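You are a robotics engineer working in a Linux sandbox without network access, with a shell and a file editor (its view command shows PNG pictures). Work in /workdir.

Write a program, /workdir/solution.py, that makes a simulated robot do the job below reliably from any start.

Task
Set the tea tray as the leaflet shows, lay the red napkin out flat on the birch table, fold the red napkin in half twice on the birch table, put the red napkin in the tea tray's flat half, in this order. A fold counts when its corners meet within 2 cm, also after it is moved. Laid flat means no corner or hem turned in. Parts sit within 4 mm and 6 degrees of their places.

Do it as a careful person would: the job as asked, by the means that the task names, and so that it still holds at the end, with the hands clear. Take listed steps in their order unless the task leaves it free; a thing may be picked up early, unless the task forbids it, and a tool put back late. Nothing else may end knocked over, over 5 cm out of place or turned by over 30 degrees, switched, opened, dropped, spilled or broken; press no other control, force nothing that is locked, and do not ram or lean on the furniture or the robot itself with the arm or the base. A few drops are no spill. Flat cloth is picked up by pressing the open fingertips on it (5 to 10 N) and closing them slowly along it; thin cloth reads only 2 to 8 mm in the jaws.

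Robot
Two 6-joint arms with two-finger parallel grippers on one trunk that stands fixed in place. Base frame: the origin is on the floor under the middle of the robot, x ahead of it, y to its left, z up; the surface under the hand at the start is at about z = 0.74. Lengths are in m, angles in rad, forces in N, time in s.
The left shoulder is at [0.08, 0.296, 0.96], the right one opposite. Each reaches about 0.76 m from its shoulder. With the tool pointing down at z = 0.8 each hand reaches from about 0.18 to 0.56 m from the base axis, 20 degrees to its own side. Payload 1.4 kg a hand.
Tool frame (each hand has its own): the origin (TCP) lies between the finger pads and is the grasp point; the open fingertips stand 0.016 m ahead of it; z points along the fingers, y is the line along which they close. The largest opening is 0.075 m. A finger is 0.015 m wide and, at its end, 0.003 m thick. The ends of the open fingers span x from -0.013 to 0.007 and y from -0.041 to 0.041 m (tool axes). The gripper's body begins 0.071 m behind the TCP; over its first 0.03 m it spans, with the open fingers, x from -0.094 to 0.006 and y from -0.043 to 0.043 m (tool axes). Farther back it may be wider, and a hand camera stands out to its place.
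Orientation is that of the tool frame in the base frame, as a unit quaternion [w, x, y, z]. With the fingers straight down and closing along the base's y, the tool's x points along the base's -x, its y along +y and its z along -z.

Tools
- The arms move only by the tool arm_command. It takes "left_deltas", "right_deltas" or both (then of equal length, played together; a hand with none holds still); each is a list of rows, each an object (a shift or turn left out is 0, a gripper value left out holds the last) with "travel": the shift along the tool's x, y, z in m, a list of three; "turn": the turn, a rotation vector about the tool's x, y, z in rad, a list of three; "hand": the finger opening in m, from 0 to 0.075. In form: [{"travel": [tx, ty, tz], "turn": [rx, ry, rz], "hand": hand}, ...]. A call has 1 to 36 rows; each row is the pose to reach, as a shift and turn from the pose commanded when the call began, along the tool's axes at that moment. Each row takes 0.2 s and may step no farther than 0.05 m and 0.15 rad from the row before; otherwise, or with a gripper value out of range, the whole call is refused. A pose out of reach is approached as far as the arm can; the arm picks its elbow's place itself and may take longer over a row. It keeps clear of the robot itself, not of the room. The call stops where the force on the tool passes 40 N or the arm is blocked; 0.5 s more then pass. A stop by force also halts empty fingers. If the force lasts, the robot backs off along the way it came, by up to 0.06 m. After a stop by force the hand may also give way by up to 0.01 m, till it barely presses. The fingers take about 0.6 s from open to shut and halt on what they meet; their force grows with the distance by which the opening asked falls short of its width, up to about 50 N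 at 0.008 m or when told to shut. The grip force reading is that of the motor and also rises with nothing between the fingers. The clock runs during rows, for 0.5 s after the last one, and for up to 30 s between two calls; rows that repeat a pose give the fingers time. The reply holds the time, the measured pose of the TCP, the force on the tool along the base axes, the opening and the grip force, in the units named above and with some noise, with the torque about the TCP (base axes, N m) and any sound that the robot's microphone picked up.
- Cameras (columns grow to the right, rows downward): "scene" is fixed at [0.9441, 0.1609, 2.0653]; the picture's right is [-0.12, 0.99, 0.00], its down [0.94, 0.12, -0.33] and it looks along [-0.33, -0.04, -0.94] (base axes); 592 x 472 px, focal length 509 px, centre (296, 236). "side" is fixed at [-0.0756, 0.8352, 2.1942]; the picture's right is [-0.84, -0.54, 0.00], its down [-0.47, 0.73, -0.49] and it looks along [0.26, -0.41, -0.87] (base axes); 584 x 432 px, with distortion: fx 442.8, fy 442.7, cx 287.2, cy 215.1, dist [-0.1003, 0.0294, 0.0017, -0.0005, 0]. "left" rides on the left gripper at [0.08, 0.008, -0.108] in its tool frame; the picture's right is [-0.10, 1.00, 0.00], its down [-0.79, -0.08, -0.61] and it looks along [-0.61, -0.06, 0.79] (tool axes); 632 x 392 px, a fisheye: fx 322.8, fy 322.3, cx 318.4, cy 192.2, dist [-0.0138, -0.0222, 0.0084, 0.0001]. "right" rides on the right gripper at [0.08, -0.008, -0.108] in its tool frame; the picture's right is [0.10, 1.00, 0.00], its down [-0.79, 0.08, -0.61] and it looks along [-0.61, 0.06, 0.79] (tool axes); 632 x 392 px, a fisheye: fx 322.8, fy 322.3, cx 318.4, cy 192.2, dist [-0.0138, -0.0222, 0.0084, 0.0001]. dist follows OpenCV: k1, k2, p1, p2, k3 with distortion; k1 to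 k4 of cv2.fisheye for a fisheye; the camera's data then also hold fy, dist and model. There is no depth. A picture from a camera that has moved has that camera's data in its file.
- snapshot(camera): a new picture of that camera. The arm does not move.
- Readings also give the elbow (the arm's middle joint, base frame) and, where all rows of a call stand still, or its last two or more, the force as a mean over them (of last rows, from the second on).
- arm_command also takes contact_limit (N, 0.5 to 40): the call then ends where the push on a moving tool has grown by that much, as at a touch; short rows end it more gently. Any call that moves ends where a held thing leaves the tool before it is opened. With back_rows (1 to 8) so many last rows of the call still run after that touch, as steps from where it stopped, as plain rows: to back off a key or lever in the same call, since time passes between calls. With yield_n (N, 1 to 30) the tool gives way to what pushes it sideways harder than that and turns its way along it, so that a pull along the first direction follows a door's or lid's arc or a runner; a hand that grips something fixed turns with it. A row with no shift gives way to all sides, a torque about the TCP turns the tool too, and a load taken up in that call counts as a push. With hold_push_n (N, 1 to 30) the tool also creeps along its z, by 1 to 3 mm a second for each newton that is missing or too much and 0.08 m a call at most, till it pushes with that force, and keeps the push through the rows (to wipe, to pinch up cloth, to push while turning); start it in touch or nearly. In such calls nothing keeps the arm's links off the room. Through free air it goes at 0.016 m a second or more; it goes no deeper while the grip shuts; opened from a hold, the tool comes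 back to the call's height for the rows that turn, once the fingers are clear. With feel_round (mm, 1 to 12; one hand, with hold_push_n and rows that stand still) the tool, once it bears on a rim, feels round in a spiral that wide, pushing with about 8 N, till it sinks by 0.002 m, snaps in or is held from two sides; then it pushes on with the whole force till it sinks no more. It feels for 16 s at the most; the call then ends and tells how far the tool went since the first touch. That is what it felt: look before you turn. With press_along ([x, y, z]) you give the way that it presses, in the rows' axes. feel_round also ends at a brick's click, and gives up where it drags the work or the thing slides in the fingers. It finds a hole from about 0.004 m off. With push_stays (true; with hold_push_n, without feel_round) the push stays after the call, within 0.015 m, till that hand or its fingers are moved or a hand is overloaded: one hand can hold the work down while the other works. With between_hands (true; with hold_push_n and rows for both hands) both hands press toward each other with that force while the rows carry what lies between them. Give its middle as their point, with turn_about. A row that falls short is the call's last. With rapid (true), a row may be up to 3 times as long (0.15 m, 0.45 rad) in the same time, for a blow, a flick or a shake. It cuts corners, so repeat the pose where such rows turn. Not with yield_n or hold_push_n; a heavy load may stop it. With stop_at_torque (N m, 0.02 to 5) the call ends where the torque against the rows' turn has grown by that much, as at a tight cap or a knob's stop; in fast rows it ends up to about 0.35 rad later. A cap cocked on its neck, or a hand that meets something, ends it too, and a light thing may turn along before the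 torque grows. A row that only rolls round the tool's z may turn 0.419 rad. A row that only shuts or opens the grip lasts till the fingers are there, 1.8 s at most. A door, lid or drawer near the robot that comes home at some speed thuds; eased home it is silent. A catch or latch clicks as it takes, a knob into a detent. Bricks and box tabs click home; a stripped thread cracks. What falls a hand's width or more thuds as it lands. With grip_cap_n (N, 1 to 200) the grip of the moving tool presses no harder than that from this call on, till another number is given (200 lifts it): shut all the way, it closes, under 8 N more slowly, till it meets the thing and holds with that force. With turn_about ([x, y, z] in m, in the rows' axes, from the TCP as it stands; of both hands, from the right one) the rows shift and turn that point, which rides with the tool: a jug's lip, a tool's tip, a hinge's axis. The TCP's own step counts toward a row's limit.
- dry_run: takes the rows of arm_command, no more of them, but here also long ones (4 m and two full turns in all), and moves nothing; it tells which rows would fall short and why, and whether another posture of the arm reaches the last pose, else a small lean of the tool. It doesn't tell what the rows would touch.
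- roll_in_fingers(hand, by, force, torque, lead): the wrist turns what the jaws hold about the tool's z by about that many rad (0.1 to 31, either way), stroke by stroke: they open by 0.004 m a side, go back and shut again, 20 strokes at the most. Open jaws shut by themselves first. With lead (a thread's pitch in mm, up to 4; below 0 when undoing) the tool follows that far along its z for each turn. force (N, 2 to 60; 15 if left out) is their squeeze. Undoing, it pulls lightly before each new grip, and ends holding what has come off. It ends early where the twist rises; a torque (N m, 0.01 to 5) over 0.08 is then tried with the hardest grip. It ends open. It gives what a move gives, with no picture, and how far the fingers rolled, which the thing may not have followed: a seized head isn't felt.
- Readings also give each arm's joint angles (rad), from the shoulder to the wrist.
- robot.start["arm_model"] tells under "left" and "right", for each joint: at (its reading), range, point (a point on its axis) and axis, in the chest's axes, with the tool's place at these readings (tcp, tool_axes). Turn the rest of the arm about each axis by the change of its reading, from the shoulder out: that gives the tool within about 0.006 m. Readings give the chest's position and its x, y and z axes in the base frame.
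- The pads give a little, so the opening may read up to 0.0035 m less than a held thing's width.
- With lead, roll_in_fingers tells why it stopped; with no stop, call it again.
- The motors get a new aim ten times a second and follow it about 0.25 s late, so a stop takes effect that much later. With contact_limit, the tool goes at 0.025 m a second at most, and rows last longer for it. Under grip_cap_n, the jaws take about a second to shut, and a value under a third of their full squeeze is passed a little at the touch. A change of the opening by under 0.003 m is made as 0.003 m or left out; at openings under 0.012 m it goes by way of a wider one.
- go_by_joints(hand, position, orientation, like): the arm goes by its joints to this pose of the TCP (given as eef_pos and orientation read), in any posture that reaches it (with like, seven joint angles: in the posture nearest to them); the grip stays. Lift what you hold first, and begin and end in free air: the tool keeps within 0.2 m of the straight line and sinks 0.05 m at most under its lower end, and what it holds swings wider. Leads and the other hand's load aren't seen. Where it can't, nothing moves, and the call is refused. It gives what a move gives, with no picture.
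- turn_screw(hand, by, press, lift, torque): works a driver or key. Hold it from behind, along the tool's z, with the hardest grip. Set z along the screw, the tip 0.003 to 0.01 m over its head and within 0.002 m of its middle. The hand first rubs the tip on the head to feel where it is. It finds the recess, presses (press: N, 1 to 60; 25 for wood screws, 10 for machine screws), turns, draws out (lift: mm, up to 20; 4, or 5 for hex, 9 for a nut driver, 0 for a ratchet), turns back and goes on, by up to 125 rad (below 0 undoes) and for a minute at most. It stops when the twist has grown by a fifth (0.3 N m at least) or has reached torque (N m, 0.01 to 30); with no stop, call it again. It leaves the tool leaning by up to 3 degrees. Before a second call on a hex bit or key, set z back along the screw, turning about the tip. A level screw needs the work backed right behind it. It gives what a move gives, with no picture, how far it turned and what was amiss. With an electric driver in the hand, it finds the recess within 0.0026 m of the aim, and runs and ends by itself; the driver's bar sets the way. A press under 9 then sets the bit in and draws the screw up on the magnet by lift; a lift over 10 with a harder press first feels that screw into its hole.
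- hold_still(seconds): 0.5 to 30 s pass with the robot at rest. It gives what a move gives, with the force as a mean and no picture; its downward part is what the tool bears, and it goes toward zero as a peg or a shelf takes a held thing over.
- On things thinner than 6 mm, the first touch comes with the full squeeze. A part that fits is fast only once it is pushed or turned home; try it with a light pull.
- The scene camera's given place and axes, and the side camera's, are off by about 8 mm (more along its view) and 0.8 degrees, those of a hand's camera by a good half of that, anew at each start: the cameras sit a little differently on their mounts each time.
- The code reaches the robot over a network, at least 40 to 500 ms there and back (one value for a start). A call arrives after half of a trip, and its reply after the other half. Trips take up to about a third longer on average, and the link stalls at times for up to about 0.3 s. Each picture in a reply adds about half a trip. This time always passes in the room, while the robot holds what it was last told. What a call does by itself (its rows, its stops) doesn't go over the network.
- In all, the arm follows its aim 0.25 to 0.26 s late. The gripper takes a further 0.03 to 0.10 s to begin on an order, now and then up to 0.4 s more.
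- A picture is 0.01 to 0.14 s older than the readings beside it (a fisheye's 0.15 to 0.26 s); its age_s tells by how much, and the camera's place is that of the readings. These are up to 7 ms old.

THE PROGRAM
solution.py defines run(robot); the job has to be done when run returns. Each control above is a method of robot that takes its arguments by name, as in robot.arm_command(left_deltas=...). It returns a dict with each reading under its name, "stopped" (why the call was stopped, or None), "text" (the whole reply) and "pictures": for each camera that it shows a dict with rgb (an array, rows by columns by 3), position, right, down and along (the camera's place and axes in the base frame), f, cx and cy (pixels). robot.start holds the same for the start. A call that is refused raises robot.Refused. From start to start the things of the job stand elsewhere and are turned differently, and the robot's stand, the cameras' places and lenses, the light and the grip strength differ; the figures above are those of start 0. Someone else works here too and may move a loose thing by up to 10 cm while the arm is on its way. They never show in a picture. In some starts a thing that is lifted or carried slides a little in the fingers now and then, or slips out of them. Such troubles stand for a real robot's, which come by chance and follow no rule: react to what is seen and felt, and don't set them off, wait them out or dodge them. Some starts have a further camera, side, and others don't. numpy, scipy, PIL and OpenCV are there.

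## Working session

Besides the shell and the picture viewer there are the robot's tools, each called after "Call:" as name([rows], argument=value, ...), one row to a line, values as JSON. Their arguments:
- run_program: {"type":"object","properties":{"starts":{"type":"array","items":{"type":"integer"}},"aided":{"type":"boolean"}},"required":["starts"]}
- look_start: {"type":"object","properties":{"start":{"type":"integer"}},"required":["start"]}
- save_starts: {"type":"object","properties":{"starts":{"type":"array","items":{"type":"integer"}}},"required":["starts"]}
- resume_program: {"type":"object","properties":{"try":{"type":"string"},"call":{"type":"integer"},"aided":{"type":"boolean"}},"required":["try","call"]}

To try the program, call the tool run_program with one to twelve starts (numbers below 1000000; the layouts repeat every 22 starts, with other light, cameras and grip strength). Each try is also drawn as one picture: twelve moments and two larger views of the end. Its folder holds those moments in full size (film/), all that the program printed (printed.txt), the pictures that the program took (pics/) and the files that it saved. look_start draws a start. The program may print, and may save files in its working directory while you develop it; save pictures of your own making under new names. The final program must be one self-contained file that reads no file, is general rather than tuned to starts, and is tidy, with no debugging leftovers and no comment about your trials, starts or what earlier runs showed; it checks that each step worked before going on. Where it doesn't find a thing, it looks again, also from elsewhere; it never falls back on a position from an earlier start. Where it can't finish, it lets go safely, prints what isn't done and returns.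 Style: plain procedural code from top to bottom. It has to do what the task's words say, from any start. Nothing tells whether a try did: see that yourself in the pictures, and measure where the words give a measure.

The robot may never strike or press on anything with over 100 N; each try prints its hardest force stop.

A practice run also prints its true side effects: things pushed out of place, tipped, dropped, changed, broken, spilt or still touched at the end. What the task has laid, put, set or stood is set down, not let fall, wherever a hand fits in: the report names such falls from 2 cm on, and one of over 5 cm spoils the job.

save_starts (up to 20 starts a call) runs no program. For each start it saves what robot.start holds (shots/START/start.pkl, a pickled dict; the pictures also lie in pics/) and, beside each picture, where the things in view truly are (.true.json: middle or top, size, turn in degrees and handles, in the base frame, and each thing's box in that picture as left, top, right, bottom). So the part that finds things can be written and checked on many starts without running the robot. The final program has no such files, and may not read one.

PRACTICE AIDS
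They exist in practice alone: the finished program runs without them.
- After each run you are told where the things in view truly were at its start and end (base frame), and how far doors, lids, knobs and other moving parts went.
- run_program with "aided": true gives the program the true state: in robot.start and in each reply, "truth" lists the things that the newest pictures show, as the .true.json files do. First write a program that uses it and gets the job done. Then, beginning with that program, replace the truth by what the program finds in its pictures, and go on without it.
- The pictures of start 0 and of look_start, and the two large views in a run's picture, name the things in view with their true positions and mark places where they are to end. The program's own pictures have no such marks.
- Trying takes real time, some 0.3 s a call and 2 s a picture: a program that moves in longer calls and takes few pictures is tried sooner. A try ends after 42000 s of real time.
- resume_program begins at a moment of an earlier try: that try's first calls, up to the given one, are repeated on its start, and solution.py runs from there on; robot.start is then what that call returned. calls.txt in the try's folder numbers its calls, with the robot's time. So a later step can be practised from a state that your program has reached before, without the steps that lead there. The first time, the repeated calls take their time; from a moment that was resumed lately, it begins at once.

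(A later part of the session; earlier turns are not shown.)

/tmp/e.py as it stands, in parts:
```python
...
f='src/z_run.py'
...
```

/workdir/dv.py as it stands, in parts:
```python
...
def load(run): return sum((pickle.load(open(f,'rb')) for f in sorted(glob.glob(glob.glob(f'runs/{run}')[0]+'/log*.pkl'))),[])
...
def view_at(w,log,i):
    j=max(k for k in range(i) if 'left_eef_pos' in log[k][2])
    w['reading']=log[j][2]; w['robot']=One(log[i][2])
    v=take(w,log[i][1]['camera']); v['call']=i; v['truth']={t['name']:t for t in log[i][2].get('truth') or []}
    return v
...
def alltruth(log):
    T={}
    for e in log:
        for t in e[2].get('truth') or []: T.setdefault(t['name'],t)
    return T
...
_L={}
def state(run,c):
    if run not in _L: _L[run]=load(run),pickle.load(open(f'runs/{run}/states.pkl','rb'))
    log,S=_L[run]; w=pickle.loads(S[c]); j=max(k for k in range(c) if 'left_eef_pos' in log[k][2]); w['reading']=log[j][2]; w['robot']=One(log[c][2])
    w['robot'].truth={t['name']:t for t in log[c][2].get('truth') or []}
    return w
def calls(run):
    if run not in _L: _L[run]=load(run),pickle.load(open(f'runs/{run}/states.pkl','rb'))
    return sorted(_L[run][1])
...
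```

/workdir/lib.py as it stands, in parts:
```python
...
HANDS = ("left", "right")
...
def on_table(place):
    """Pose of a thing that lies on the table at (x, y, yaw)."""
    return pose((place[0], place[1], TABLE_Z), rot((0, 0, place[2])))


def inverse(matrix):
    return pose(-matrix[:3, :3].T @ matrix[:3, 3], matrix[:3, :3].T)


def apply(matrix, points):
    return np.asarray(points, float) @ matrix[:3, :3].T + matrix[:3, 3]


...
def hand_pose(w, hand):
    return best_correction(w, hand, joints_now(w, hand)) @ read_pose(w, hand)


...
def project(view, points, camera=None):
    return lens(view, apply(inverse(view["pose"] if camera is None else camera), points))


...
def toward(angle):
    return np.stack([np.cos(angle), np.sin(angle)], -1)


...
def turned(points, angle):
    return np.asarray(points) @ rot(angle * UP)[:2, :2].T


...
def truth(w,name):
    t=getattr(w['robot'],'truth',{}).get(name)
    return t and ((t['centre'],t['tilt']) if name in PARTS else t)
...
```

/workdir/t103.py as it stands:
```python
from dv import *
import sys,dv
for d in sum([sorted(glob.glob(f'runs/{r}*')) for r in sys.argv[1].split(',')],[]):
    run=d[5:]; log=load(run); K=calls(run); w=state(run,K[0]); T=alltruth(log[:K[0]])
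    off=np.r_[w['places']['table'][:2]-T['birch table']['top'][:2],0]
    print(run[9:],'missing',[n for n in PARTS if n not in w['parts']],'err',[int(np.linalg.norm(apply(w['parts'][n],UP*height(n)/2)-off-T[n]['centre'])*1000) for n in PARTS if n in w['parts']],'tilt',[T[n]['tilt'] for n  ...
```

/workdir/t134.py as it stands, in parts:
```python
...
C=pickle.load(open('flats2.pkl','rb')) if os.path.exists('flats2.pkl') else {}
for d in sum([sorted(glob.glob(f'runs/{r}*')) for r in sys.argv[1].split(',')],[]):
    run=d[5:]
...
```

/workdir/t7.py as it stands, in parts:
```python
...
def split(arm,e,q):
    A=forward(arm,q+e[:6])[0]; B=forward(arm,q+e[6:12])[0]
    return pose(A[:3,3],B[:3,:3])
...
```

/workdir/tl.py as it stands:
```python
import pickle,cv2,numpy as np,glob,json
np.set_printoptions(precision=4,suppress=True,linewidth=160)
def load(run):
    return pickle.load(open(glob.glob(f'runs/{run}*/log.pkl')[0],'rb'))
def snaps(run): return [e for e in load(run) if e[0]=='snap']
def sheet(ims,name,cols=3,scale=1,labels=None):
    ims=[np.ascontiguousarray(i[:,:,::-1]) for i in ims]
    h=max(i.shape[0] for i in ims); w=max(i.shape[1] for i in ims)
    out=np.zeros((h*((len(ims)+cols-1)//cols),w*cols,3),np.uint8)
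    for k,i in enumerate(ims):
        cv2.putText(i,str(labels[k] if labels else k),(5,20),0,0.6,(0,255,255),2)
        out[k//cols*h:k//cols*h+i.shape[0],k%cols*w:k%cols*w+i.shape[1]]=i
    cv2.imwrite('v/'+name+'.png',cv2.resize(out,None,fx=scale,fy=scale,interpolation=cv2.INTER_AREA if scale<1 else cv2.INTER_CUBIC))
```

```bash
cd /workdir && for d in runs/141_* runs/123_* runs/116_*; do awk -v d=${d:5} '/^BAD|^Stopped/{exit} /^SHOT|^FLAT|^PART|^  fold|^  hem|^  to tray/{last=substr($0,1,22)} /!!/ && !/contact\)|held thing left/{print d, "[" last "]", substr($0,5,150)}' $d/dbg.txt; done | sed 's/out of reach, approached as far as the arm can/OOR/; s/(1 is at the shoulder)//' | cut -c1-190 | head -50; grep -n "^def joint_room" -A16 src/a_base.py;  grep -n "^def as_read" -A10 src/a_base.py
```

```text
141_start397 [FLAT ['comb'] 0.567 [2]  524 814.6 ['right hand OOR: row 21 (row 21: the arm is stretched; short by 0.002 m and 0.0 rad)']
141_start402 [  fold 0.2 {'l': [(-58]  701 1086.1 ['right hand OOR: row 4 (row 4: joint 4 at its end ; short by 0.015 m and
141_start403 [FLAT ['comb'] 0.535 [2]  616 940.1 ['right hand OOR: row 22 (row 22: the arm is stretched; short by 0.002 m and 0.0 rad)']
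141_start403 [FLAT ['draw'] 0.937 [2]  692 1083.8 ['right hand OOR: row 19 (row 19: the arm would meet the other arm; short by 0.025 m and 0.07 r
141_start403 [FLAT ['draw'] 0.937 [2]  693 1085.1 ["left hand OOR: row 3 (row 3: the arm can't take that pose from this posture; short by 0.006 m
141_start403 [SHOT 841 laid t 1406 o]  843 1408.5 ['left hand OOR: row 1 (row 1: joint 6 at its end ; short by 0.006 m and 
141_start405 [  fold 0.06 {'l': [(-5]  632 901.4 ['right hand OOR: row 5 (row 5: joint 4 at its end ; short by 0.009 m and 
141_start406 [  hem 0.33 [[0.09, -0.]  610 1022.4 ['left hand OOR: row 2 (row 2: the arm would meet the other arm; short by 0.004 m and 0.0 rad)'
141_start406 [  fold 2.66 {'l': [(-2]  730 1264.9 ['left hand OOR: row 4 (row 4: joint 6 at its end ; short by 0.003 m and 
141_start406 [  fold 2.66 {'l': [(-2]  731 1266.7 ['left hand OOR: row 4 (row 4: joint 6 at its end ; short by 0.003 m and 
141_start406 [  fold 2.66 {'l': [(-2]  732 1268.1 ['left hand OOR: row 2 (row 2: joint 6 at its end ; short by 0.004 m and 
141_start406 [  fold 2.66 {'l': [(-2]  738 1280.9 ['left hand OOR: row 1 (row 1: joint 6 at its end ; short by 0.004 m and 
141_start406 [  fold 2.66 {'l': [(-2]  739 1282.5 ['left hand OOR: row 1 (row 1: joint 6 at its end ; short by 0.004 m and 
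141_start406 [  fold 2.66 {'l': [(-2]  740 1284.0 ['left hand OOR: row 1 (row 1: joint 6 at its end ; short by 0.005 m and 
141_start406 [  fold 2.66 {'l': [(-2]  741 1285.1 ['left hand OOR: row 1 (row 1: joint 6 at its end ; short by 0.004 m and 
141_start406 [  fold 2.66 {'l': [(-2]  742 1286.8 ['left hand OOR: row 4 (row 4: joint 6 at its end ; short by 0.01 m and 0
141_start406 [  fold 0.12 {'l': [(-5]  774 1351.8 ['right hand OOR: row 4 (row 4: joint 4, 6 at its end ; short by 0.005 m 
141_start407 [FLAT ['spread'] 0.605 ]  1047 1565.3 ['left hand OOR: row 32 (row 32: the arm would meet the other arm; short by 0.02 m and 0.052 r
141_start407 [FLAT ['spread'] 0.605 ]  1048 1566.4 ['left hand OOR: row 2 (row 2: joint 4 at its end ; short by 0.01 m and 
141_start407 [FLAT ['spread'] 0.605 ]  1049 1567.4 ['right hand OOR: row 2 (row 2: the arm would meet the other arm; short by 0.008 m and 0.0 rad
141_start407 [FLAT ['spread'] 0.605 ]  1051 1570.4 ['left hand OOR: row 2 (row 2: the arm would meet the other arm; short by 0.012 m and 0.035 ra
141_start407 [FLAT ['spread'] 0.605 ]  1055 1576.6 ['left hand OOR: row 2 (row 2: the arm would meet the other arm; short by 0.006 m and 0.017 ra
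141_start407 [FLAT ['spread'] 0.605 ]  1056 1578.3 ['left hand OOR: row 5 (row 5: joint 4, 6 at its end ; short by 0.009 m 
141_start407 [FLAT ['spread'] 0.605 ]  1059 1583.6 ['right hand OOR: row 3 (row 3: the arm would meet the other arm; short by 0.022 m and 0.0 rad
141_start407 [FLAT ['comb'] 0.605 [2]  1072 1614.9 ['right hand OOR: row 21 (row 21: the arm is stretched; short by 0.001 m and 0.0 rad)']
141_start407 [  hem 0.06 [[0.1, -0.4]  1085 1641.2 ['right hand OOR: row 4 (row 4: the arm is stretched; short by 0.004 m and 0.0 rad)']
123_start341 [FLAT ['spread'] 0.612 ]  416 643.9 ['left hand OOR: row 32 (row 32: the arm would meet the other arm; short by 0.025 m and 0.07 rad
123_start341 [FLAT ['spread'] 0.612 ]  417 645.0 ['left hand OOR: row 2 (row 2: joint 4 at its end ; short by 0.012 m and 0
123_start341 [FLAT ['spread'] 0.612 ]  418 646.1 ['right hand OOR: row 2 (row 2: the arm would meet the other arm; short by 0.006 m and 0.0 rad)'
123_start341 [FLAT ['spread'] 0.612 ]  419 647.0 ['left hand OOR: row 1 (row 1: the arm would meet the other arm; short by 0.013 m and 0.052 rad)
123_start341 [FLAT ['spread'] 0.612 ]  424 655.3 ['left hand OOR: row 2 (row 2: the arm would meet the other arm; short by 0.007 m and 0.017 rad)
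123_start341 [FLAT ['spread'] 0.612 ]  425 657.0 ['left hand OOR: row 5 (row 5: joint 4, 6 at its end ; short by 0.013 m an
123_start341 [FLAT ['spread'] 0.612 ]  428 662.4 ['right hand OOR: row 3 (row 3: the arm would meet the other arm; short by 0.024 m and 0.0 rad)'
123_start341 [FLAT ['spread'] 0.612 ]  429 667.3 ['the left forearm leant on something, up to 5 N']
123_start341 [FLAT ['comb'] 0.612 [2]  441 694.3 ['right hand OOR: row 23 (row 23: the arm is stretched; short by 0.001 m and 0.0 rad)']
123_start345 [  fold 0.1 {'l': [(-59]  469 804.2 ['right hand OOR: row 3 (row 3: joint 4 at its end ; short by 0.016 m and 
123_start346 [FLAT ['spread'] 0.659 ]  357 495.1 ["left hand OOR: row 19 (row 19: the arm can't take that pose from this posture; short by 0.013 
123_start346 [FLAT ['spread'] 0.659 ]  359 499.1 ["left hand OOR: row 1 (row 1: the arm can't take that pose from this posture; short by 0.006 m 
123_start346 [SHOT 486 hang t 710 op]  488 715.5 ['the right forearm leant on something, up to 7 N']
123_start346 [SHOT 489 laid t 716 op]  493 719.7 ['stopped in row 5 (left hand): the arm was blocked (arm near the other arm); the commanded pose is now the measured one']
123_start347 []  147 218.5 ['left hand OOR: row 16 (row 16: joint 4 at its end ; short by 0.013 m and
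123_start347 []  151 223.1 ['left hand OOR: row 2 (row 2: joint 4 at its end ; short by 0.005 m and 0
123_start347 []  154 226.7 ['left hand OOR: row 4 (row 4: joint 4 at its end ; short by 0.004 m and 0
123_start347 []  155 227.7 ['left hand OOR: row 2 (row 2: joint 4 at its end ; short by 0.009 m and 0
123_start347 []  156 231.1 ['left hand OOR: row 10 (row 10: joint 4 at its end ; short by 0.021 m and
123_start347 []  160 235.7 ['left hand OOR: row 2 (row 2: joint 4 at its end ; short by 0.008 m and 0
123_start347 []  162 237.9 ['left hand OOR: row 3 (row 3: joint 4 at its end ; short by 0.004 m and 0
123_start347 []  163 238.9 ['left hand OOR: row 2 (row 2: joint 4 at its end ; short by 0.009 m and 0
123_start347 [  hem 0.02 [[0.04, -0.]  587 856.3 ['right hand OOR: row 3 (row 3: the arm would meet the other arm; short by 0.008 m and 0.0 rad)'
123_start347 [SHOT 710 laid t 1071 o]  714 1074.8 ['left hand OOR: row 2 (row 2: joint 6 at its end ; short by 0.011 m and 
161:def joint_room(w, hand, target):
162-    """How far the arm is from being stretched out and its joints from their ends (below 0: out of reach)."""
163-    arm, errors = w["arms"][hand], w["errors"][hand]
164-    q = solve_joints(arm, inverse(base_seat(arm, errors)) @ target)
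165-    bend = q[..., 2] - arm["crank"] - max(errors[2], 0)
166-    ends = np.minimum(q - errors[:6] - arm["range"][:, 0], arm["range"][:, 1] - q + errors[:6]).min(-1)
167-    return np.minimum(ends, 0.98 - np.cos(np.maximum(bend, 0)) + np.minimum(bend, 0))
168-
169-
170-def joints_now(w, hand):
171-    return np.array(w["reading"][hand + "_joint angles"])[JOINTS]
172-
173-
174-def read_pose(w, hand):
175-    s, x, y, z = w["reading"][hand + "_orientation"]
176-    return pose(w["reading"][hand + "_eef_pos"], Rotation.from_quat([x, y, z, s]).as_matrix())
177-
153:def as_read(w, hand, target):
154-    """The pose that the arm will read when its tool truly is at `target`."""
155-    read = target
156-    for _ in range(3):
157-        read = inverse(best_correction(w, hand, solve_joints(w["arms"][hand], read))) @ target
158-    return read
159-
160-
161-def joint_room(w, hand, target):
162-    """How far the arm is from being stretched out and its joints from their ends (below 0: out of reach)."""
163-    arm, errors = w["arms"][hand], w["errors"][hand]
```

```bash
cd /workdir; grep -n "SHOT\|stroke" runs/141_start397/dbg.txt | cut -c1-150 | sed -n 5,22p; cat t114.py; sed -n 95,152p src/a_base.py
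```

```text
347:SHOT 545 flat t 852 open 0.72 top 31 sides [192, 316, 246, 129] diag [313, 280] z [1, 2, 1, 1] w [750, 749]
364:SHOT 576 hang t 914 open 0.13 top 302 sides [189, 288, 179, 295] diag [345, 343] z [49, 237, 243, 65] w [19, 21]
366:SHOT 581 laid t 922 open 0.74 top 49 sides [239, 307, 219, 286] diag [395, 354] z [1, -12, -5, 1] w [19, 21]
367:SHOT 589 flat t 934 open 0.68 top 7 sides [237, 303, 229, 291] diag [401, 351] z [1, -119, -97, 1] w [746, 742]
373:SHOT 605 flat t 965 open 0.98 top 9 sides [313, 303, 284, 290] diag [433, 407] z [1, -7, -26, 1] w [746, 742]
379:SHOT 621 flat t 995 open 1.0 top 12 sides [314, 305, 295, 292] diag [442, 410] z [1, 1, 1, 1] w [746, 742]
382:  stroke -0.13 {'l': [(-29, 48), (-29, 48)]} [16.  5.  5.  7.] [ 0.3493 -0.1163]
390:SHOT 637 stroke t 1021 open 1.0 top 10 sides [314, 310, 299, 290] diag [443, 414] z [1, 1, 1, 1] w [39, 742]
391:SHOT 639 stroke t 1024 open 1.0 top 10 sides [313, 309, 299, 295] diag [443, 416] z [1, 1, 1, 1] w [603, 742]
392:SHOT 643 stroke t 1029 open 0.99 top 11 sides [317, 308, 290, 294] diag [442, 412] z [1, 1, 1, 1] w [603, 742]
393:SHOT 646 flat t 1035 open 0.99 top 11 sides [317, 308, 290, 294] diag [442, 412] z [1, 1, 1, 1] w [750, 742]
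395:FLAT ['stroke'] 0.993 [311. 312. 312. 304.] [ 3.  5.  7. 17.] 11 far flat True
401:SHOT 665 flat t 1084 open 0.87 top 7 sides [271, 310, 268, 290] diag [422, 383] z [1, -58, -44, 1] w [750, 750]
407:SHOT 682 flat t 1118 open 0.78 top 5 sides [254, 309, 238, 292] diag [402, 374] z [1, -80, -77, 1] w [750, 750]
413:SHOT 697 flat t 1147 open 1.0 top 6 sides [315, 309, 295, 292] diag [442, 414] z [1, 1, 1, 1] w [750, 750]
419:SHOT 713 flat t 1176 open 0.99 top 6 sides [314, 309, 297, 292] diag [441, 415] z [1, 1, 1, 1] w [750, 750]
436:SHOT 742 hang t 1226 open 0.15 top 297 sides [190, 299, 167, 300] diag [349, 345] z [53, 242, 239, 74] w [21, 20]
438:SHOT 747 laid t 1234 open 0.77 top 45 sides [239, 317, 212, 292] diag [388, 367] z [1, -15, 0, 1] w [21, 20]
# t114.py RUN_startK calls cols scale [crop x0,y0,x1,y1]: pictures of calls
from dv import *
import sys
log=load(sys.argv[1]); ims=[];L=[]
x0,y0,x1,y1=map(int,sys.argv[5].split(',')) if len(sys.argv)>5 else (0,0,999,999)
for c in map(int,sys.argv[2].split(',')):
    im=list(log[c][2]['pictures'].values())[0]['rgb'][y0:y1,x0:x1].astype(np.float32); ims.append(cv2.resize(np.uint8(np.clip(255*(im/np.percentile(im,99.5))**.8,0,255)),None,fx=float(sys.argv[4]),fy=float(sys.argv[4]),interpolation=cv2.INTER_CUBIC)); L.append(c)
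sheet(ims,'a',int(sys.argv[3]),1,L)

def make_arm(start, hand):
    """Link lengths and joint directions, from the model that the robot gives of itself."""
    model, chest = start["arm_model"][hand], np.array(start["chest position"])
    arm = {"points": np.array(model["point"])[JOINTS] + chest, "axes": unit(np.array(model["axis"])[JOINTS]),
           "at": np.array(model["at"])[JOINTS], "range": np.array(model["range"])[JOINTS],
           "tool": pose(model["tcp"] + chest, Rotation.from_matrix(np.transpose(model["tool_axes"])).as_matrix())}
    square = np.array([0, 0, np.pi / 2, 0, np.pi / 2, 0])
    tip, places = forward(arm, square)
    axes = [rotvec(forward(arm, square + step)[0][:3, :3] @ tip[:3, :3].T) for step in np.eye(6)]
    wrist = np.array([places[4, 0], places[0, 1], places[5, 2]])
    fore = places[3] - places[2]
    arm.update(base=places[0], shoulder=places[1] - places[0], upper=places[2, 2] - places[1, 2],
               fore=np.hypot(fore[0], fore[2]), crank=np.arctan2(fore[2], fore[0]), link=wrist[0] - places[3, 0],
               wrist=apply(inverse(tip), wrist), signs=np.sign([axes[0][2], axes[4][2], axes[5][0]]))
    return arm


def solve_joints(arm, target):
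    """Joint angles for a tool pose, or for each of many. Out of reach, the elbow's bend comes out below zero."""
    wrist = np.moveaxis(target[..., :3, :3] @ arm["wrist"] + target[..., :3, 3] - arm["base"], -1, 0)
    swing = np.arctan2(wrist[1], wrist[0])
    x, y, z = np.moveaxis(target[..., :3, 1:3], (-2, -1), (0, 1))
    x, y = np.cos(swing) * x + np.sin(swing) * y, np.cos(swing) * y - np.sin(swing) * x
    pitch, yaw = np.arctan2(-z[1], x[1]), np.arcsin(np.clip(y[1], -1, 1))
    roll = np.arctan2(np.sin(pitch) * x[0] + np.cos(pitch) * z[0],
                      np.cos(yaw) * y[0] - np.sin(yaw) * (np.cos(pitch) * x[0] - np.sin(pitch) * z[0]))
    out = np.hypot(wrist[0], wrist[1]) - arm["shoulder"][0] - arm["link"] * np.cos(pitch)
    high = wrist[2] - arm["shoulder"][2] + arm["link"] * np.sin(pitch)
    cosine = (out ** 2 + high ** 2 - arm["upper"] ** 2 - arm["fore"] ** 2) / (2 * arm["upper"] * arm["fore"])
    bend = np.arccos(np.clip(cosine, -1, 1))
    lift = np.arctan2(out, high) - np.arctan2(arm["fore"] * np.sin(bend), arm["upper"] + arm["fore"] * np.cos(bend))
    elbow = bend + arm["crank"]
    return np.stack([arm["signs"][0] * swing, lift, elbow - np.maximum(cosine - 1, 0), pitch - lift - elbow + np.pi / 2,
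                     np.pi / 2 + arm["signs"][1] * yaw, arm["signs"][2] * roll], -1)


# Per arm: joint offsets (6), sag of the three lifting joints (3), the base's seat (6), the camera's seat (6).
ARM_SIGMA = np.r_[[0.05] * 6, [0.04] * 3, [0.006] * 3, [0.012] * 3, 0.0035, 0.0035, 0.006, [0.006] * 3]


def base_seat(arm, errors):
    return pose(arm["base"]) @ small_motion(errors[9:15]) @ pose(-arm["base"])


def correction(arm, errors, q):
    """The motion that takes the tool from where it is read to where it is."""
    read, places = forward(arm, q)
    levers = np.linalg.norm(apply(read, (-0.04, 0, -0.15))[:2] - places[1:4, :2], axis=1) - (0.3, 0.3, 0.06)
    offsets = errors[:6] + np.r_[0, errors[6:9] * levers * 3, 0, 0]
    return base_seat(arm, errors) @ forward(arm, q + offsets)[0] @ inverse(read)


def best_correction(w, hand, q):
    """The same, with what the hand's last picture added."""
    return w["local"][hand] @ correction(w["arms"][hand], w["errors"][hand], q)
```

```bash
cd /workdir && cat > t135.py <<'EOF'
# t135.py RUN calls corner : close views round a true corner
from dv import *
import sys,dv
run=sys.argv[1]; ims=[];L=[];k=int(sys.argv[3]); cs=calls(run); log=dv._L[run][0]
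for c in map(int,sys.argv[2].split(',')):
    w=state(run,min(cs,key=lambda x:abs(x-c))); v=view_at(w,log,c); T=alltruth(log); tb=w['places']['table']
    p=apply(on_table(tb)@inverse(on_table(np.r_[T['birch table']['top'][:2],0])),v['truth']['red napkin']['own_corners'])[k]
    px=project(v,p); s=160 if v['name'] in HANDS else 40
    im=cv2.resize(cv2.getRectSubPix(np.uint8(np.clip(255*(v['rgb']/255)**.8,0,255)),(s,s),tuple(map(float,px))),(320,320),interpolation=cv2.INTER_CUBIC); cv2.circle(im,(160,160),3,(0,0,255),-1); ims.append(im); L.append(f'{c} {v["name"]}')
sheet(ims,'a',5,1,L)
EOF
sed -n 383,386p runs/141_start397/dbg.txt | cut -c1-60; python3 t135.py 141_start397 545,589,621,626,637,639,643,646,697,713 3
```

```text
  fresh red 0.0
  look 626 [ 0.    0.    0.63 83.  ] [ 0.3  1.3  1.4  1.4  2
  cloth shift left [-2. -0.] 0.99
  above {'l': array([-0.4, -0.8, 13.3])}
```

View /workdir/v/a.png

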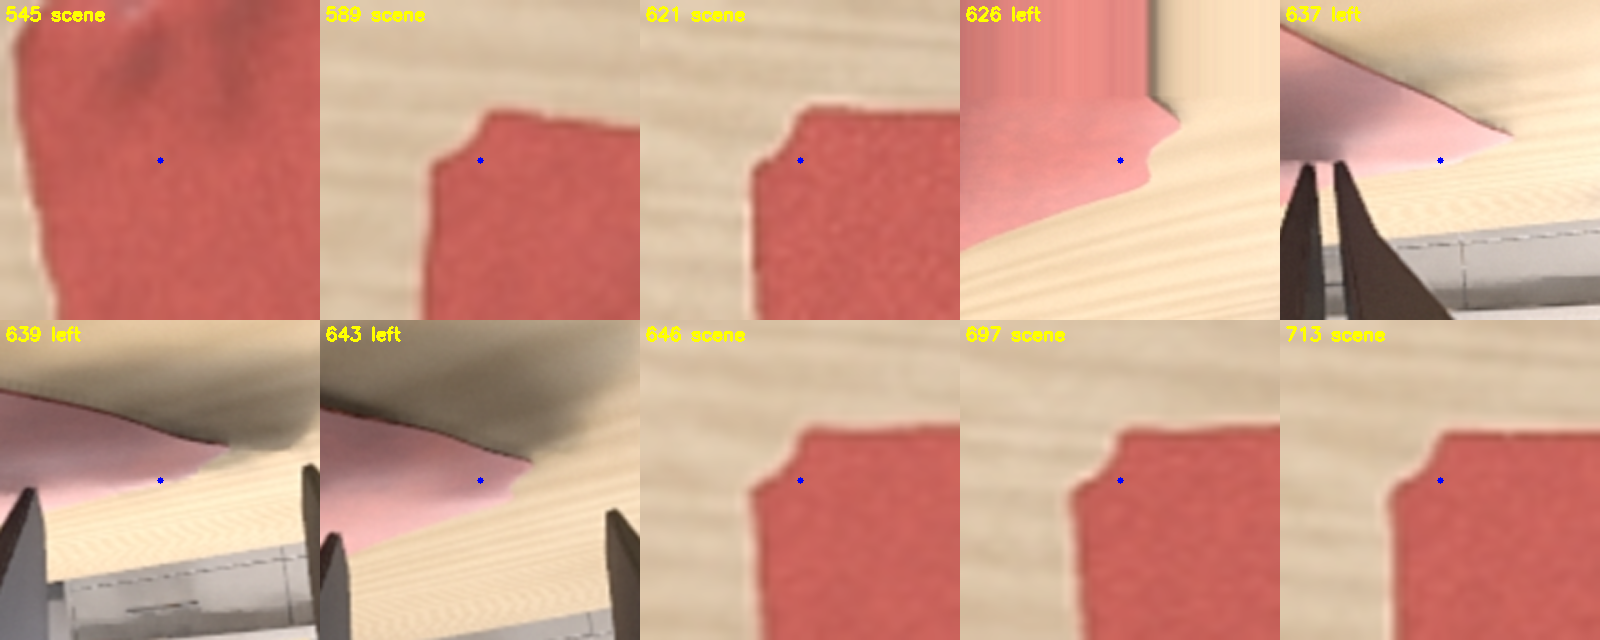

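```bash
cd /workdir && cat > t136.py <<'EOF'
# per-layer corner offsets (mm) after fold 1, fold 2, tray. cached in corn.pkl
from dv import *
import sys,dv,os
C=pickle.load(open('corn.pkl','rb')) if os.path.exists('corn.pkl') else {}
A=[]
for d in sum([sorted(glob.glob(f'runs/{r}*')) for r in sys.argv[1].split(',')],[]):
    run=d[5:]
    if run not in C:
        S=[(int(l.split()[1]),l.split()[2],float(l.split()[6])) for l in open(d+'/dbg.txt') if l.startswith('SHOT') and 'sides' in l]; out=[]
        if any(t=='fold1' or t=='fold2' for c,t,o in S):
            for c,t,o in S:
                w=state(run,c); T=alltruth(dv._L[run][0][:40]); n=w['robot'].truth['red napkin']
                p=apply(on_table(w['places']['table'])@inverse(on_table(np.r_[T['birch table']['top'][:2],0])),n['own_corners'])
                out.append((t,o,p,[hand_pose(w,h) for h in HANDS],w.get('trail')))
        C[run]=out; dv._L.clear()
    S=C[run]; tags=[s[0] for s in S]
    if 'fold1' not in tags or 'flat' not in tags: continue
    k=tags.index('fold1'); flat=[s for s in S[:k] if s[0]=='flat'][-1][2]; _,_,p,_,tr=S[k]; al=turned(tr,np.pi/2)
    far=np.argsort(-p[:,:2]@al); o=[]
    for pair in (far[:2],far[2:]): o+=list(pair[np.argsort(flat[pair,0])])   # far-bottom, far-top, near-bottom, near-top
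    F=lambda v:' '.join('%3.0f'%x for x in np.ravel(v)*1000)
    B=np.array([tr,al]).T; row=[(p[o[1]]-p[o[0]])[:2]@B,(p[o[3]]-p[o[2]])[:2]@B]
    s=f'{run[:3]} {run[9:]} {"".join(map(str,o))} F1 far {F(row[0])} near {F(row[1])}'
    for tag in ('fold2','tray'):
        q=[x for x in S if x[0]==tag and x[1]<.42]
        if not q: continue
        _,_,p,_,t2=q[-1]
        if tag=='tray': t2=toward(np.pi)
        B=np.array([turned(t2,np.pi/2),t2]).T; r=[(p[i]-p[o[0]])[:2]@B for i in (o[1],o[3],o[2])]; row+=r
        s+=f' | {tag[:2]} '+' ,'.join(F(x) for x in r)+f' g{cdist(p,p).max()*1000:.0f}'
    if len(row)==8: A.append(row)
    print(s)
pickle.dump(C,open('corn.pkl','wb'))
if A: print('mean',F(np.mean(A,0))); print('std ',F(np.std(A,0)))
EOF
python3 t136.py 123,141
```

```text
123 341 3021 F1 far  -1   1 near  -6  10 | fo   4  -6 , -5  -0 ,  1   3 g13 | tr   4  -6 , -6  -7 , -5   1 g13
123 345 3021 F1 far  -3   5 near   6  10 | fo   1  -4 ,  6 -14 , -1  -0 g17 | tr   4  -4 ,  4  -9 , -2   1 g13
123 346 3021 F1 far -12   8 near   3  15
123 347 3021 F1 far  -0  -2 near  -2   5 | fo   1  -4 , -0  -5 ,  6  -0 g9 | tr   3  -3 , -0  -6 ,  1   1 g8
123 348 2310 F1 far  18   5 near   1  -2 | fo   0   0 , -3   4 , -7   9 g11 | tr   2  -0 , -1  -3 , -2   4 g7
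123 350 3021 F1 far  -9   2 near  -2   9 | fo  -3  -4 ,  7 -10 ,  5  -2 g12 | tr   1  -3 , -2  -9 , -2  -1 g10
123 351 3021 F1 far  -8   3 near   2  11 | fo  -2  -4 ,  6 -10 ,  2   1 g12 | tr   1  -5 ,  2  -5 ,  2   2 g7
123 354 3021 F1 far   5  -0 near  -1   7 | fo   3  -4 ,  1 -12 ,  3   1 g15 | tr   5  -1 , -2  -6 , -1   1 g12
123 359 3021 F1 far  -4   4 near  -5   4
123 360 3021 F1 far -33  17 near  -8  27
141 396 3021 F1 far  -1   3 near  -2  11 | fo  -1  -8 ,  5 -12 ,  8  -3 g15 | tr   2  -4 ,  6 -12 ,  8  -4 g16
141 398 3021 F1 far -13   6 near  -0  11 | fo  -4  -3 , 11 -21 ,  8  -4 g25 | tr   1  -2 , 10 -17 ,  9  -5 g21
141 399 3021 F1 far  -5   5 near  -4  16 | fo   2  -6 ,  1 -12 ,  4   6 g20 | tr   2  -5 , -4 -14 , -2   3 g19
141 400 3021 F1 far  -1   2 near  -1   9 | fo   1  -2 , -3  -2 ,  1   2 g8 | tr   3  -1 , -5  -8 , -2   1 g13
141 401 3021 F1 far  -1   4 near   4   2 | fo   2  -1 , -1   4 , -1   1 g8 | tr   3   0 ,-10  -5 ,-10  -4 g15
141 402 3021 F1 far  -3  -3 near  -2   6 | fo  -2  -4 , -4  -2 , -2   3 g8 | tr   2  -4 , -5  -7 , -3   1 g11
141 403 0132 F1 far  12  -8 near  -1  -6
141 404 3021 F1 far  -7  -3 near   1   6 | fo  -2  -2 , -7   3 , -2   4 g9 | tr   2  -2 , -8  -0 , -5   3 g12
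141 405 3021 F1 far  -7   3 near   4   8 | fo  -1  -8 , -5  -7 , -5  -1 g12 | tr   3  -4 , -5  -9 , -6  -3 g14
141 406 3021 F1 far  -8   2 near   1   0 | fo  -3  -3 ,  4  -7 ,  5 -10 g11 | tr   2  -4 ,  4  -7 ,  2  -5 g9
141 407 3021 F1 far -23  28 near   7  55
mean  -3   2  -0   7  -0  -4   1  -6   2   1   3  -3  -1  -8  -1  -0
std    7   3   3   4   2   2   5   7   4   4   1   2   5   4   5   3
```

```bash
cd /workdir && cat t128.py; python3 t128.py 123,141
```

```text
# fold 1: hand angles (tip-over, in-plane lean, twist) at pinch/hang/laid vs result
from dv import *
import sys,dv,re
for d in sum([sorted(glob.glob(f'runs/{r}*')) for r in sys.argv[1].split(',')],[]):
    run=d[5:]; S=[(int(l.split()[1]),l.split()[2],l) for l in open(d+'/dbg.txt') if l.startswith('SHOT')]
    for e in [c for c,t,l in S if t=='fold1']:
        s=''; h=[c for c,t,l in S if t=='hang' and c<e][-1]; la=[c for c,t,l in S if t=='laid' and c<e][-1]
        w=state(run,h); log=dv._L[run][0]; pin=[i for i in range(h) if log[i][1].get('grip_cap_n')==200][-1]; tips={}
        for c in (pin,h-1,la-1):
            w['reading']=log[c][2]; F={k:hand_pose(w,k) for k in HANDS}; al=unit(tip_of(F['left'])-tip_of(F['right'])); ac=np.cross(al,UP); tips[c]=np.mean([tip_of(f) for f in F.values()],0)
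            for k in HANDS:
                z=F[k][:3,2]; y=F[k][:3,1]; y=y*np.sign(y@ac+y[2])
                s+=f' {np.arctan2(z@ac,-z[2])/DEG:3.0f}{np.arcsin(z@al)/DEG:4.0f}{np.arcsin(y@al)/DEG:4.0f}'[4*(c==pin):]+','
            s+='|'
        w=state(run,e); T={t['name']:t for t in log[e][2]['truth']}
        p=apply(on_table(w['places']['table'])@inverse(on_table(np.r_[T['birch table']['top'][:2],0])),T['red napkin']['own_corners'])
        ac=np.r_[-w['trail'],0]; al=np.cross(UP,ac); o=np.argsort(-p@al)
        p0=np.array([t for t in log[pin][2]['truth'] if t['name']=='red napkin'][0]['own_corners'])
        for pair in (o[2:],o[:2]):
            a,b=sorted(pair,key=lambda i:p0[i,0]); g=p[b]-p[a]; s+=f" [{g@ac*1000:3.0f}{-g@al*1000:4.0f}{g[2]*1000:3.0f}]"
        ty=[[t for t in log[c][2]['truth'] if t['name']=='wooden tea tray'] for c in ([c for c,t,l in S if t=='flat' and c<e] or [0])[-1:]+[e]]
        ty=np.linalg.norm(np.subtract(ty[0][0]['centre'],ty[1][0]['centre']))*1000 if ty[0] and ty[1] else -1
        print(run[:3],run[9:],s,f'far{np.linalg.norm((tips[h-1]-tips[la-1])[:2])*1000:4.0f} top{(T["red napkin"]["top_z"]-.74)*1000:3.0f} tray{ty:3.0f}',np.round(table_coords(w,tips[la-1][:2]),2),round(bearing(w['trail'])/DEG))
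    dv._L.clear()
123 341  -32  -0, -22   0,|  90  -1 -18,  36 -16  -2,|  36 -12   1,  35 -19  -1,| [  1   1  0] [  6  10  6] far 197 top  7 tray  4 [ 0.09 -0.14] -60
123 345    1  -1,  10  -0,|  84  28 -14,  33  12  16,|  36  20   0,  32  13  15,| [  3   5  0] [ -6  10  4] far 198 top  9 tray  0 [ 0.22 -0.16] -60
123 346  -11  -1, -21   0,|  92  18 -16,  37 -16  -1,|  36   8  -1,  36 -17  -1,| [ 12   8  1] [ -3  15  1] far 238 top 15 tray  0 [ 0.15 -0.2 ] -60
123 347  -10  -0, -21   0,|  82  -5 -11,  36 -19   0,|  37 -15   1,  37 -17  -0,| [  0  -2  1] [  2   5  2] far 198 top 10 tray  0 [ 0.19 -0.3 ] -60
123 348    1  -1,  10  -1,|  90  29 -16,  32  12  17,|  36  20   1,  32  13  15,| [-18   5 20] [ -1  -2  0] far 199 top 22 tray  0 [ 0.22 -0.16] -60
123 350   -0  -8, -11   0,|  85  22 -21,  35  -9   1,|  36   8   1,  36  -8   1,| [  9   2  0] [  2   9  1] far 199 top 12 tray  0 [ 0.17 -0.16] -75
123 351   -0   0, -11   1,|  89  23 -25,  35  -8   1,|  35   9  -0,  32  -5  -3,| [  8   3  0] [ -2  11  0] far 240 top  9 tray  0 [ 0.17 -0.16] -75
123 354  -12  -1, -21   1,|  89  16 -23,  35  -3 -12,|  49  16  -0,  33 -15   1,| [ -5  -0  0] [  1   7  6] far 197 top  7 tray  0 [ 0.17 -0.26] -75
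123 359  -32  -0,   9   1,|  86  14  -9,  34  13   2,|  36  -1  16,  36  13  -1,| [  4   4  3] [  5   4 15] far 200 top 13 tray  0 [ 0.09 -0.13] -75
123 360  -22  -8, -11  -0,|  90  22 -23,  35  -8   1,|  36   9   1,  35  -9   0,| [ 33  17  0] [  8  27  6] far 201 top 24 tray  6 [ 0.16 -0.1 ] -75
141 396   -9  -1, -21   0,|  87  -3 -12,  35 -19   1,|  40 -12  -1,  35 -18  -1,| [  1   3  0] [  2  11  7] far 197 top  8 tray  0 [ 0.19 -0.29] -60
141 398   10  -7, -21   1,|  91  22 -24,  37  -7  -8,|  44  14  -5,  33 -14  -4,| [ 13   6  0] [  0  11  6] far 198 top 14 tray  0 [ 0.19 -0.25] -75
141 399    1  -0,  10  -0,|  84  29 -13,  30  12  31,|  35  20  -1,  32  12  28,| [  5   5  0] [  4  16  6] far 199 top  9 tray  0 [ 0.22 -0.17] -60
141 400  -22   1, -11   1,|  88   0 -20,  35  -9   1,|  39 -10  -1,  36  -8  -1,| [  1   2  1] [  1   9  6] far 197 top  7 tray  2 [ 0.11 -0.11] -60
141 401  -11  -0, -21   0,|  89   8 -16,  37 -17  -1,|  35  -2   0,  35 -17  -1,| [  1   4  0] [ -4   2  3] far 238 top  5 tray  2 [ 0.09 -0.14] -60
141 402  -11   0, -11   1,|  82   9 -16,  35  -9   1,|  35  -2  -0,  36  -9  -2,| [  3  -3  1] [  2   6  6] far 199 top  7 tray  0 [ 0.13 -0.17] -60
141 403  -31  -0,   9   1,|  85  14 -11,  34  13   1,|  37  -0  17,  35  12   1,| [-12  -8  0] [  1  -6 -1] far 198 top 31 tray  0 [ 0.09 -0.14] -75
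141 404  -11  -8, -21   0,|  91  13 -26,  36 -10  -4,|  43   4  -4,  32 -15  -3,| [  7  -3  1] [ -1   6  4] far 199 top 10 tray  0 [ 0.14 -0.11] -75
141 405   11  -0,  10  -0,|  90  29 -16,  31  11  16,|  36  20  -0,  33  11  15,| [  7   3  0] [ -4   8  8] far 199 top  9 tray  0 [ 0.22 -0.2 ] -60
141 406  -12   0, -21   2,|  -1  -9   1,   0 -16  -0,|  40  -0   1,  35 -18  -1,| [  8   2  1] [ -1   0  1] far  18 top  9 tray  0 [ 0.19 -0.26] -60
141 407  -22  -8, -11   0,|  81  18 -13,  35  -9   1,|  35   8   0,  35  -8  -1,| [ 23  28  0] [ -7  55  6] far 199 top 35 tray  0 [ 0.11 -0.14] -60
```

```bash
cd /workdir && python3 - <<'EOF'
import pickle,numpy as np
from lib import *
C=pickle.load(open('corn.pkl','rb'))
D=lambda p:(np.linalg.norm(p[0]-p[2])-np.linalg.norm(p[1]-p[3]))*1000
for run,S in C.items():
    tags=[s[0] for s in S]
    if 'fold1' not in tags: continue
    k=tags.index('fold1'); f=[s for s in S[:k] if s[0]=='flat'][-1][2]; h=S[k-2][2]; l=S[k-1][2]; p=S[k][2]
    print(run[9:],'flat sides',np.round(np.linalg.norm(f-np.roll(f,-1,0),axis=1)*1000).astype(int),'z',np.round((f[:,2]-.74)*1000).astype(int),'ddiag flat %3.0f hang %3.0f laid %3.0f F1 %3.0f'%(D(f),D(h),D(l),D(p)))
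EOF
```

```text
341 flat sides [305 309 310 315] z [1 6 1 1] ddiag flat  15 hang  25 laid  10 F1  11
345 flat sides [312 311 304 315] z [1 3 1 1] ddiag flat   3 hang  23 laid  14 F1  15
346 flat sides [310 306 310 315] z [1 1 1 1] ddiag flat  12 hang  26 laid  23 F1  24
347 flat sides [309 312 305 305] z [1 2 1 5] ddiag flat   5 hang  16 laid   2 F1   2
348 flat sides [312 301 305 317] z [1 1 1 1] ddiag flat  -3 hang -17 laid  -3 F1  -2
350 flat sides [309 310 305 312] z [1 1 1 1] ddiag flat   7 hang  16 laid  13 F1  12
351 flat sides [310 311 311 312] z [1 1 1 1] ddiag flat  10 hang  22 laid  15 F1  15
354 flat sides [311 309 307 312] z [1 6 1 1] ddiag flat  16 hang  17 laid  12 F1   6
359 flat sides [304 307 303 309] z [1 9 1 1] ddiag flat  12 hang  28 laid  13 F1   9
360 flat sides [309 310 310 312] z [1 5 1 1] ddiag flat   8 hang  53 laid  51 F1  47
396 flat sides [311 311 308 314] z [1 7 1 1] ddiag flat  10 hang  24 laid  13 F1  14
398 flat sides [310 305 305 313] z [1 6 1 1] ddiag flat   8 hang  25 laid  16 F1  18
399 flat sides [302 308 311 307] z [1 6 1 1] ddiag flat  14 hang  35 laid  20 F1  22
400 flat sides [304 312 308 313] z [ 2  6  1 11] ddiag flat  10 hang  21 laid  11 F1  10
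401 flat sides [312 307 304 313] z [1 3 1 1] ddiag flat   6 hang  16 laid   6 F1   6
402 flat sides [305 310 306 313] z [3 6 1 5] ddiag flat  -3 hang  12 laid   4 F1   3
403 flat sides [307 307 315 306] z [11  1  1  3] ddiag flat  12 hang  -8 laid  16 F1  15
404 flat sides [309 307 308 313] z [1 4 1 1] ddiag flat  -2 hang  13 laid   4 F1   3
405 flat sides [306 308 306 315] z [1 7 1 1] ddiag flat   5 hang  21 laid  11 F1  10
406 flat sides [309 310 306 313] z [1 1 1 6] ddiag flat   1 hang   3 laid   4 F1   3
407 flat sides [302 313 313 315] z [1 7 1 1] ddiag flat  14 hang 118 laid  93 F1  84
```

```bash
cd /workdir; python3 t103.py 141 2>&1 | cut -c1-200; awk '/^FLAT/{exit} !/^  look|contact\)|^  cal/{print}' runs/141_start407/dbg.txt | cut -c1-150 | awk 'NR>60' | head -120
```

```text
396 missing [] err [3, 2, 1, 4, 3, 3] tilt [0, 0, 0, 0, 0, 0] asides 0 tries 6
397 missing [] err [2, 2, 3, 3, 2, 2] tilt [0, 0, 0, 0, 0, 0] asides 0 tries 6
398 missing [] err [4, 4, 4, 7, 6, 6] tilt [0, 0, 0, 0, 0, 0] asides 0 tries 6
399 missing [] err [5, 5, 5, 10, 8, 6] tilt [0, 0, 0, 0, 0, 0] asides 0 tries 6
400 missing [] err [1, 0, 0, 2, 1, 1] tilt [17, 0, 0, 0, 0, 0] asides 0 tries 6
401 missing [] err [3, 3, 2, 5, 4, 3] tilt [0, 0, 18, 0, 0, 0] asides 0 tries 6
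402 missing [] err [3, 3, 3, 7, 6, 4] tilt [15, 0, 22, 0, 0, 16] asides 1 tries 7
403 missing [] err [7, 6, 6, 6, 8, 7] tilt [15, 0, 19, 0, 14, 0] asides 0 tries 6
404 missing [] err [5, 6, 5, 11, 8, 6] tilt [0, 15, 0, 16, 0, 0] asides 0 tries 7
405 missing [] err [4, 3, 3, 5, 4, 4] tilt [0, 0, 0, 0, 0, 20] asides 1 tries 7
406 missing [] err [1, 0, 1, 3, 2, 1] tilt [20, 19, 0, 16, 15, 22] asides 2 tries 9
407 missing [] err [5, 6, 7, 8, 6, 5] tilt [0, 25, 17, 0, 0, 0] asides 4 tries 12
    sunk [0.5 0.1 1.2]
    held [27.9 -0.4 34.2] [-40.4   0.1] [0.78 0.78 0.67]
  over [ 0.8  0.4 15.4] 0.2 ([0.682, 0.427, 0.79], 0)
    held [27.6 -0.2 34. ] [-40.4   0.2] [0.76 0.76 0.62]
  over [-0.2 -0.1 10.5] 0.2 ([0.681, 0.426, 0.786], 0)
  aside 0.98 [0.    0.    1.    0.435 0.229 0.748]
    held [27.9 -0.2 34.1] [-40.4   0.2] [0.82 0.81 0.81]
    held [28.  -0.3 33.8] [-40.4   0.2] [0.82 0.79 0.79]
    held [28.1 -0.3 33.9] [-40.4   0.2] [0.83 0.8  0.73]
    held [27.8 -0.2 33.9] [-40.3   0.2] [0.7  0.79 0.71]
    held [30.2 -0.2 41.4] [-38.4   0.2] [0.37 0.51 0.8 ]
    held [30.1  0.  41.3] [-38.5   0.2] [0.78 0.8  0.77]
    held [30.4  0.1 41.3] [-38.4   0.2] [0.81 0.82 0.81]
    held [30.3 -0.2 41.1] [-38.5   0.2] [0.84 0.81 0.82]
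    sunk [-2.7  0.1  0.9]
== mint tea tin 256.4
  plan mint tea tin [1.   0.83] [ 45. -11.]
    loose [0.4385 0.2281 0.7769] 0.6 0.71 ([0.426, 0.231, 0.778], 0)
  plan mint tea tin [1. 1.] [ 50. -11.]
    sunk [ 1.1 -0.3  1. ]
    loose [0.4387 0.2289 0.7773] 0.9 0.8 ([0.426, 0.231, 0.778], 0)
    sunk [ 0.6  0.6 -1.1]
    loose [0.439  0.2291 0.7771] 1.2 0.84 ([0.426, 0.231, 0.778], 0)
    sunk [-0.6 -0.4 -0.1]
  gripped 0.0476 ([0.426, 0.23, 0.778], 0)
    held [28.9  0.1 33.3] [-43.9   0. ] [0.73 0.7  0.79]
    held [28.7  0.  33.2] [-43.9   0. ] [0.69 0.7  0.76]
    held [28.8  0.1 33.4] [-43.8   0. ] [0.78 0.85 0.86]
  !! 209 295.0 ['stopped in row 4 (left hand): the held thing left the tool; the commanded pose is now the measured one']
== mint tea tin 302.8
  ends [np.float32(0.31863865), np.float32(0.25454134)]
  found mint tea tin [0.576 0.294 0.769] [ 1.   -0.07  0.  ] 0.81 ([0.565, 0.298, 0.769], 89)
  found tea cup [0.411 0.53  0.783] [ 0.01 -0.01  1.  ] 0.55 ([0.397, 0.529, 0.784], 0)
  found cup lid [0.436 0.32  0.762] [-0.  0.  1.] 0.8 ([0.425, 0.322, 0.763], 0)
  found sugar pot lid [0.367 0.06  0.749] [-0. -0.  1.] 0.72 ([0.361, 0.062, 0.753], 17)
  found tea infuser [0.398 0.413 0.775] [ 0. -0.  1.] 0.59 ([0.385, 0.414, 0.775], 0)
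  found sugar pot [0.374 0.14  0.769] [-0.41  0.02  0.91] 0.9 ([0.365, 0.141, 0.768], 25)
  plan mint tea tin [  0.98 -11.4 ] [110.   6.]
    loose [0.5748 0.2939 0.769 ] 89.2 0.83 ([0.565, 0.298, 0.769], 89)
  plan mint tea tin [  0.97 -12.27] [115.   6.]
    sunk [-2.2 -0.4 -0.1]
    loose [0.575  0.2939 0.7689] 88.9 0.81 ([0.565, 0.298, 0.769], 89)
    sunk [-0.1 -0.   1.2]
    loose [0.575  0.2944 0.769 ] 89.0 0.64 ([0.565, 0.298, 0.769], 89)
    sunk [1.5 1.  1.5]
  gripped 0.0479 ([0.565, 0.299, 0.769], 89)
    held [36.8 -1.5 -5.4] [-51.7   1.3] [0.41 0.65 0.57]
  aside 0.68 [0.017 1.    0.    0.425 0.199 0.772]
    held [37.  -1.7 -5.4] [-51.7   1.3] [0.69 0.71 0.77]
    held [37.  -1.4 -5.5] [-51.6   1.3] [0.77 0.76 0.78]
    held [37.3 -1.6 -5.8] [-51.6   1.3] [0.7  0.78 0.78]
    held [37.9 -1.2 -5.9] [-51.6   1.3] [0.73 0.8  0.84]
    held [38.4 -0.9 -6.3] [-51.8   1.7] [0.73 0.84 0.78]
    sunk [-0.6 -0.  -1.2]
== mint tea tin 426.7
  plan mint tea tin [0.52 0.83] [55. 79.]
    loose [0.4205 0.2282 0.7721] 90.2 0.91 ([0.41, 0.23, 0.772], 89)
  plan mint tea tin [0.69 0.32] [60. 79.]
    sunk [0.9 0.5 1.7]
    loose [0.4207 0.2278 0.7717] 90.5 0.89 ([0.41, 0.23, 0.772], 89)
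    sunk [-0.7  0.1 -0.7]
    loose [0.4206 0.228  0.7721] 89.5 0.89 ([0.41, 0.23, 0.772], 89)
    sunk [0.2 0.8 0.2]
  gripped 0.0479 ([0.41, 0.229, 0.772], 89)
    held [34.1  1.3 28.2] [-50.   -0.2] [0.51 0.59 0.79]
    held [34.   1.4 28.2] [-50.   -0.3] [0.65 0.72 0.69]
    held [33.7  1.3 28.7] [-50.   -0.9] [0.5  0.65 0.53]
    held [33.7  1.2 28.5] [-49.9  -0.9] [0.81 0.83 0.83]
    held [33.3  0.9 28.1] [-50.  -1.] [0.73 0.76 0.72]
    held [33.3  0.7 28. ] [-49.9  -1. ] [0.76 0.71 0.74]
    held [33.   0.8 27.7] [-49.9  -1. ] [0.73 0.76 0.76]
    held [32.5  0.9 27.5] [-50.  -1.] [0.67 0.65 0.72]
  over [ 3.4 -2.6 31.2] 1.5 ([0.686, 0.424, 0.807], 1)
    sunk [-2.1  0.9 -1.3]
    held [32.6  1.1 27.6] [-50.  -1.] [0.71 0.68 0.64]
  over [-4.3  2.5 20.9] 0.6 ([0.677, 0.429, 0.797], 1)
    sunk [-0.7  1.8  2. ]
    held [32.4  0.9 27.5] [-50.  -1.] [0.69 0.72 0.72]
  over [-0.6  2.4 16.5] 0.5 ([0.681, 0.429, 0.792], 1)
    sunk [-0.3  0.7 -1.5]
    held [32.4  0.8 27.5] [-50.  -1.] [0.65 0.67 0.78]
  over [-0.4  1.3 13. ] 0.2 ([0.681, 0.428, 0.789], 1)
    sunk [ 0.2 -0.6 -0. ]
    held [32.3  0.7 27.4] [-50.  -1.] [0.74 0.74 0.74]
  over [ 0.4 -1.3 14.3] 0.2 ([0.682, 0.426, 0.79], 0)
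    held [32.4  0.7 27.5] [-50.  -1.] [0.7  0.68 0.66]
  over [ 1.3 -0.6 -0.4] 0.3 ([0.683, 0.426, 0.775], 0)
    seated? [-0.2 -1.4 -0.3] 0.2 0.91 ([0.683, 0.426, 0.775], 0)
  SET ([0.683, 0.426, 0.775], 0)
== sugar pot 527.7
  plan sugar pot [0.93 0.97] [ 40. -56.]
    loose [0.3738 0.137  0.7672] 24.8 0.82 ([0.365, 0.141, 0.768], 25)
  plan sugar pot [0.91 0.97] [ 40. -72.]
    sunk [-1.4  2.2 -2.1]
    loose [0.3762 0.1398 0.7672] 25.1 0.86 ([0.365, 0.141, 0.768], 25)
    sunk [-0.8  0.6 -0.9]
    loose [0.3811 0.1476 0.7672] 25.3 0.52 ([0.365, 0.141, 0.768], 25)
    sunk [ 0.5 -0.3  0.1]
  gripped 0.0413 ([0.368, 0.142, 0.769], 19)
    held [12.9 -1.9 43.1] [-36.4   4.5] [0.19 0.25 0.45 0.59]
    held [12.9 -2.  43. ] [-36.4   4.5] [0.56 0.55 0.62]
    held [12.7 -1.9 42.8] [-36.5   4.5] [0.61 0.62 0.66]
    held [12.9 -2.1 42.8] [-36.4   4.5] [0.62 0.62 0.6 ]
    held [12.5 -2.3 42.6] [-36.6   4.5] [0.58 0.6  0.63]
    held [12.5 -2.5 42.6] [-36.5   4.5] [0.56 0.62 0.62]
    held [12.6 -2.8 42.8] [-36.7   4.5] [0.58 0.61 0.66]
    held [12.6 -2.7 42.9] [-36.8   4.5] [0.59 0.67 0.68]
  over [  8.3 -10.8  39.3] 0.1 ([0.68, 0.337, 0.806], 1)
    sunk [ 1.  -5.7  5.7]
    held [13.8 -1.2 43.9] [-38.4   3.2] [0.42 0.61 0.52]
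  over [-0.9 -0.6 26.5] 2.4 ([0.671, 0.347, 0.794], 3)
    sunk [ 0.1  1.7 -0.6]
    held [13.9 -1.4 43.9] [-38.5   3.2] [0.59 0.61 0.58]
  over [-1.4  1.8 14.3] 0.4 ([0.669, 0.349, 0.782], 3)
    sunk [-0.8  0.5 -0. ]
    held [13.6 -1.4 43.8] [-38.6   3.2] [0.56 0.64 0.59]
  over [-0.9  2.4 14.2] 0.4 ([0.669, 0.35, 0.781], 3)
    sunk [ 0.  -0.3 -0.4]
    held [13.7 -1.6 43.8] [-38.7   3.1] [0.65 0.61 0.62]
  over [ 0.2 -0.3 14. ] 0.0 ([0.67, 0.347, 0.781], 2)
```

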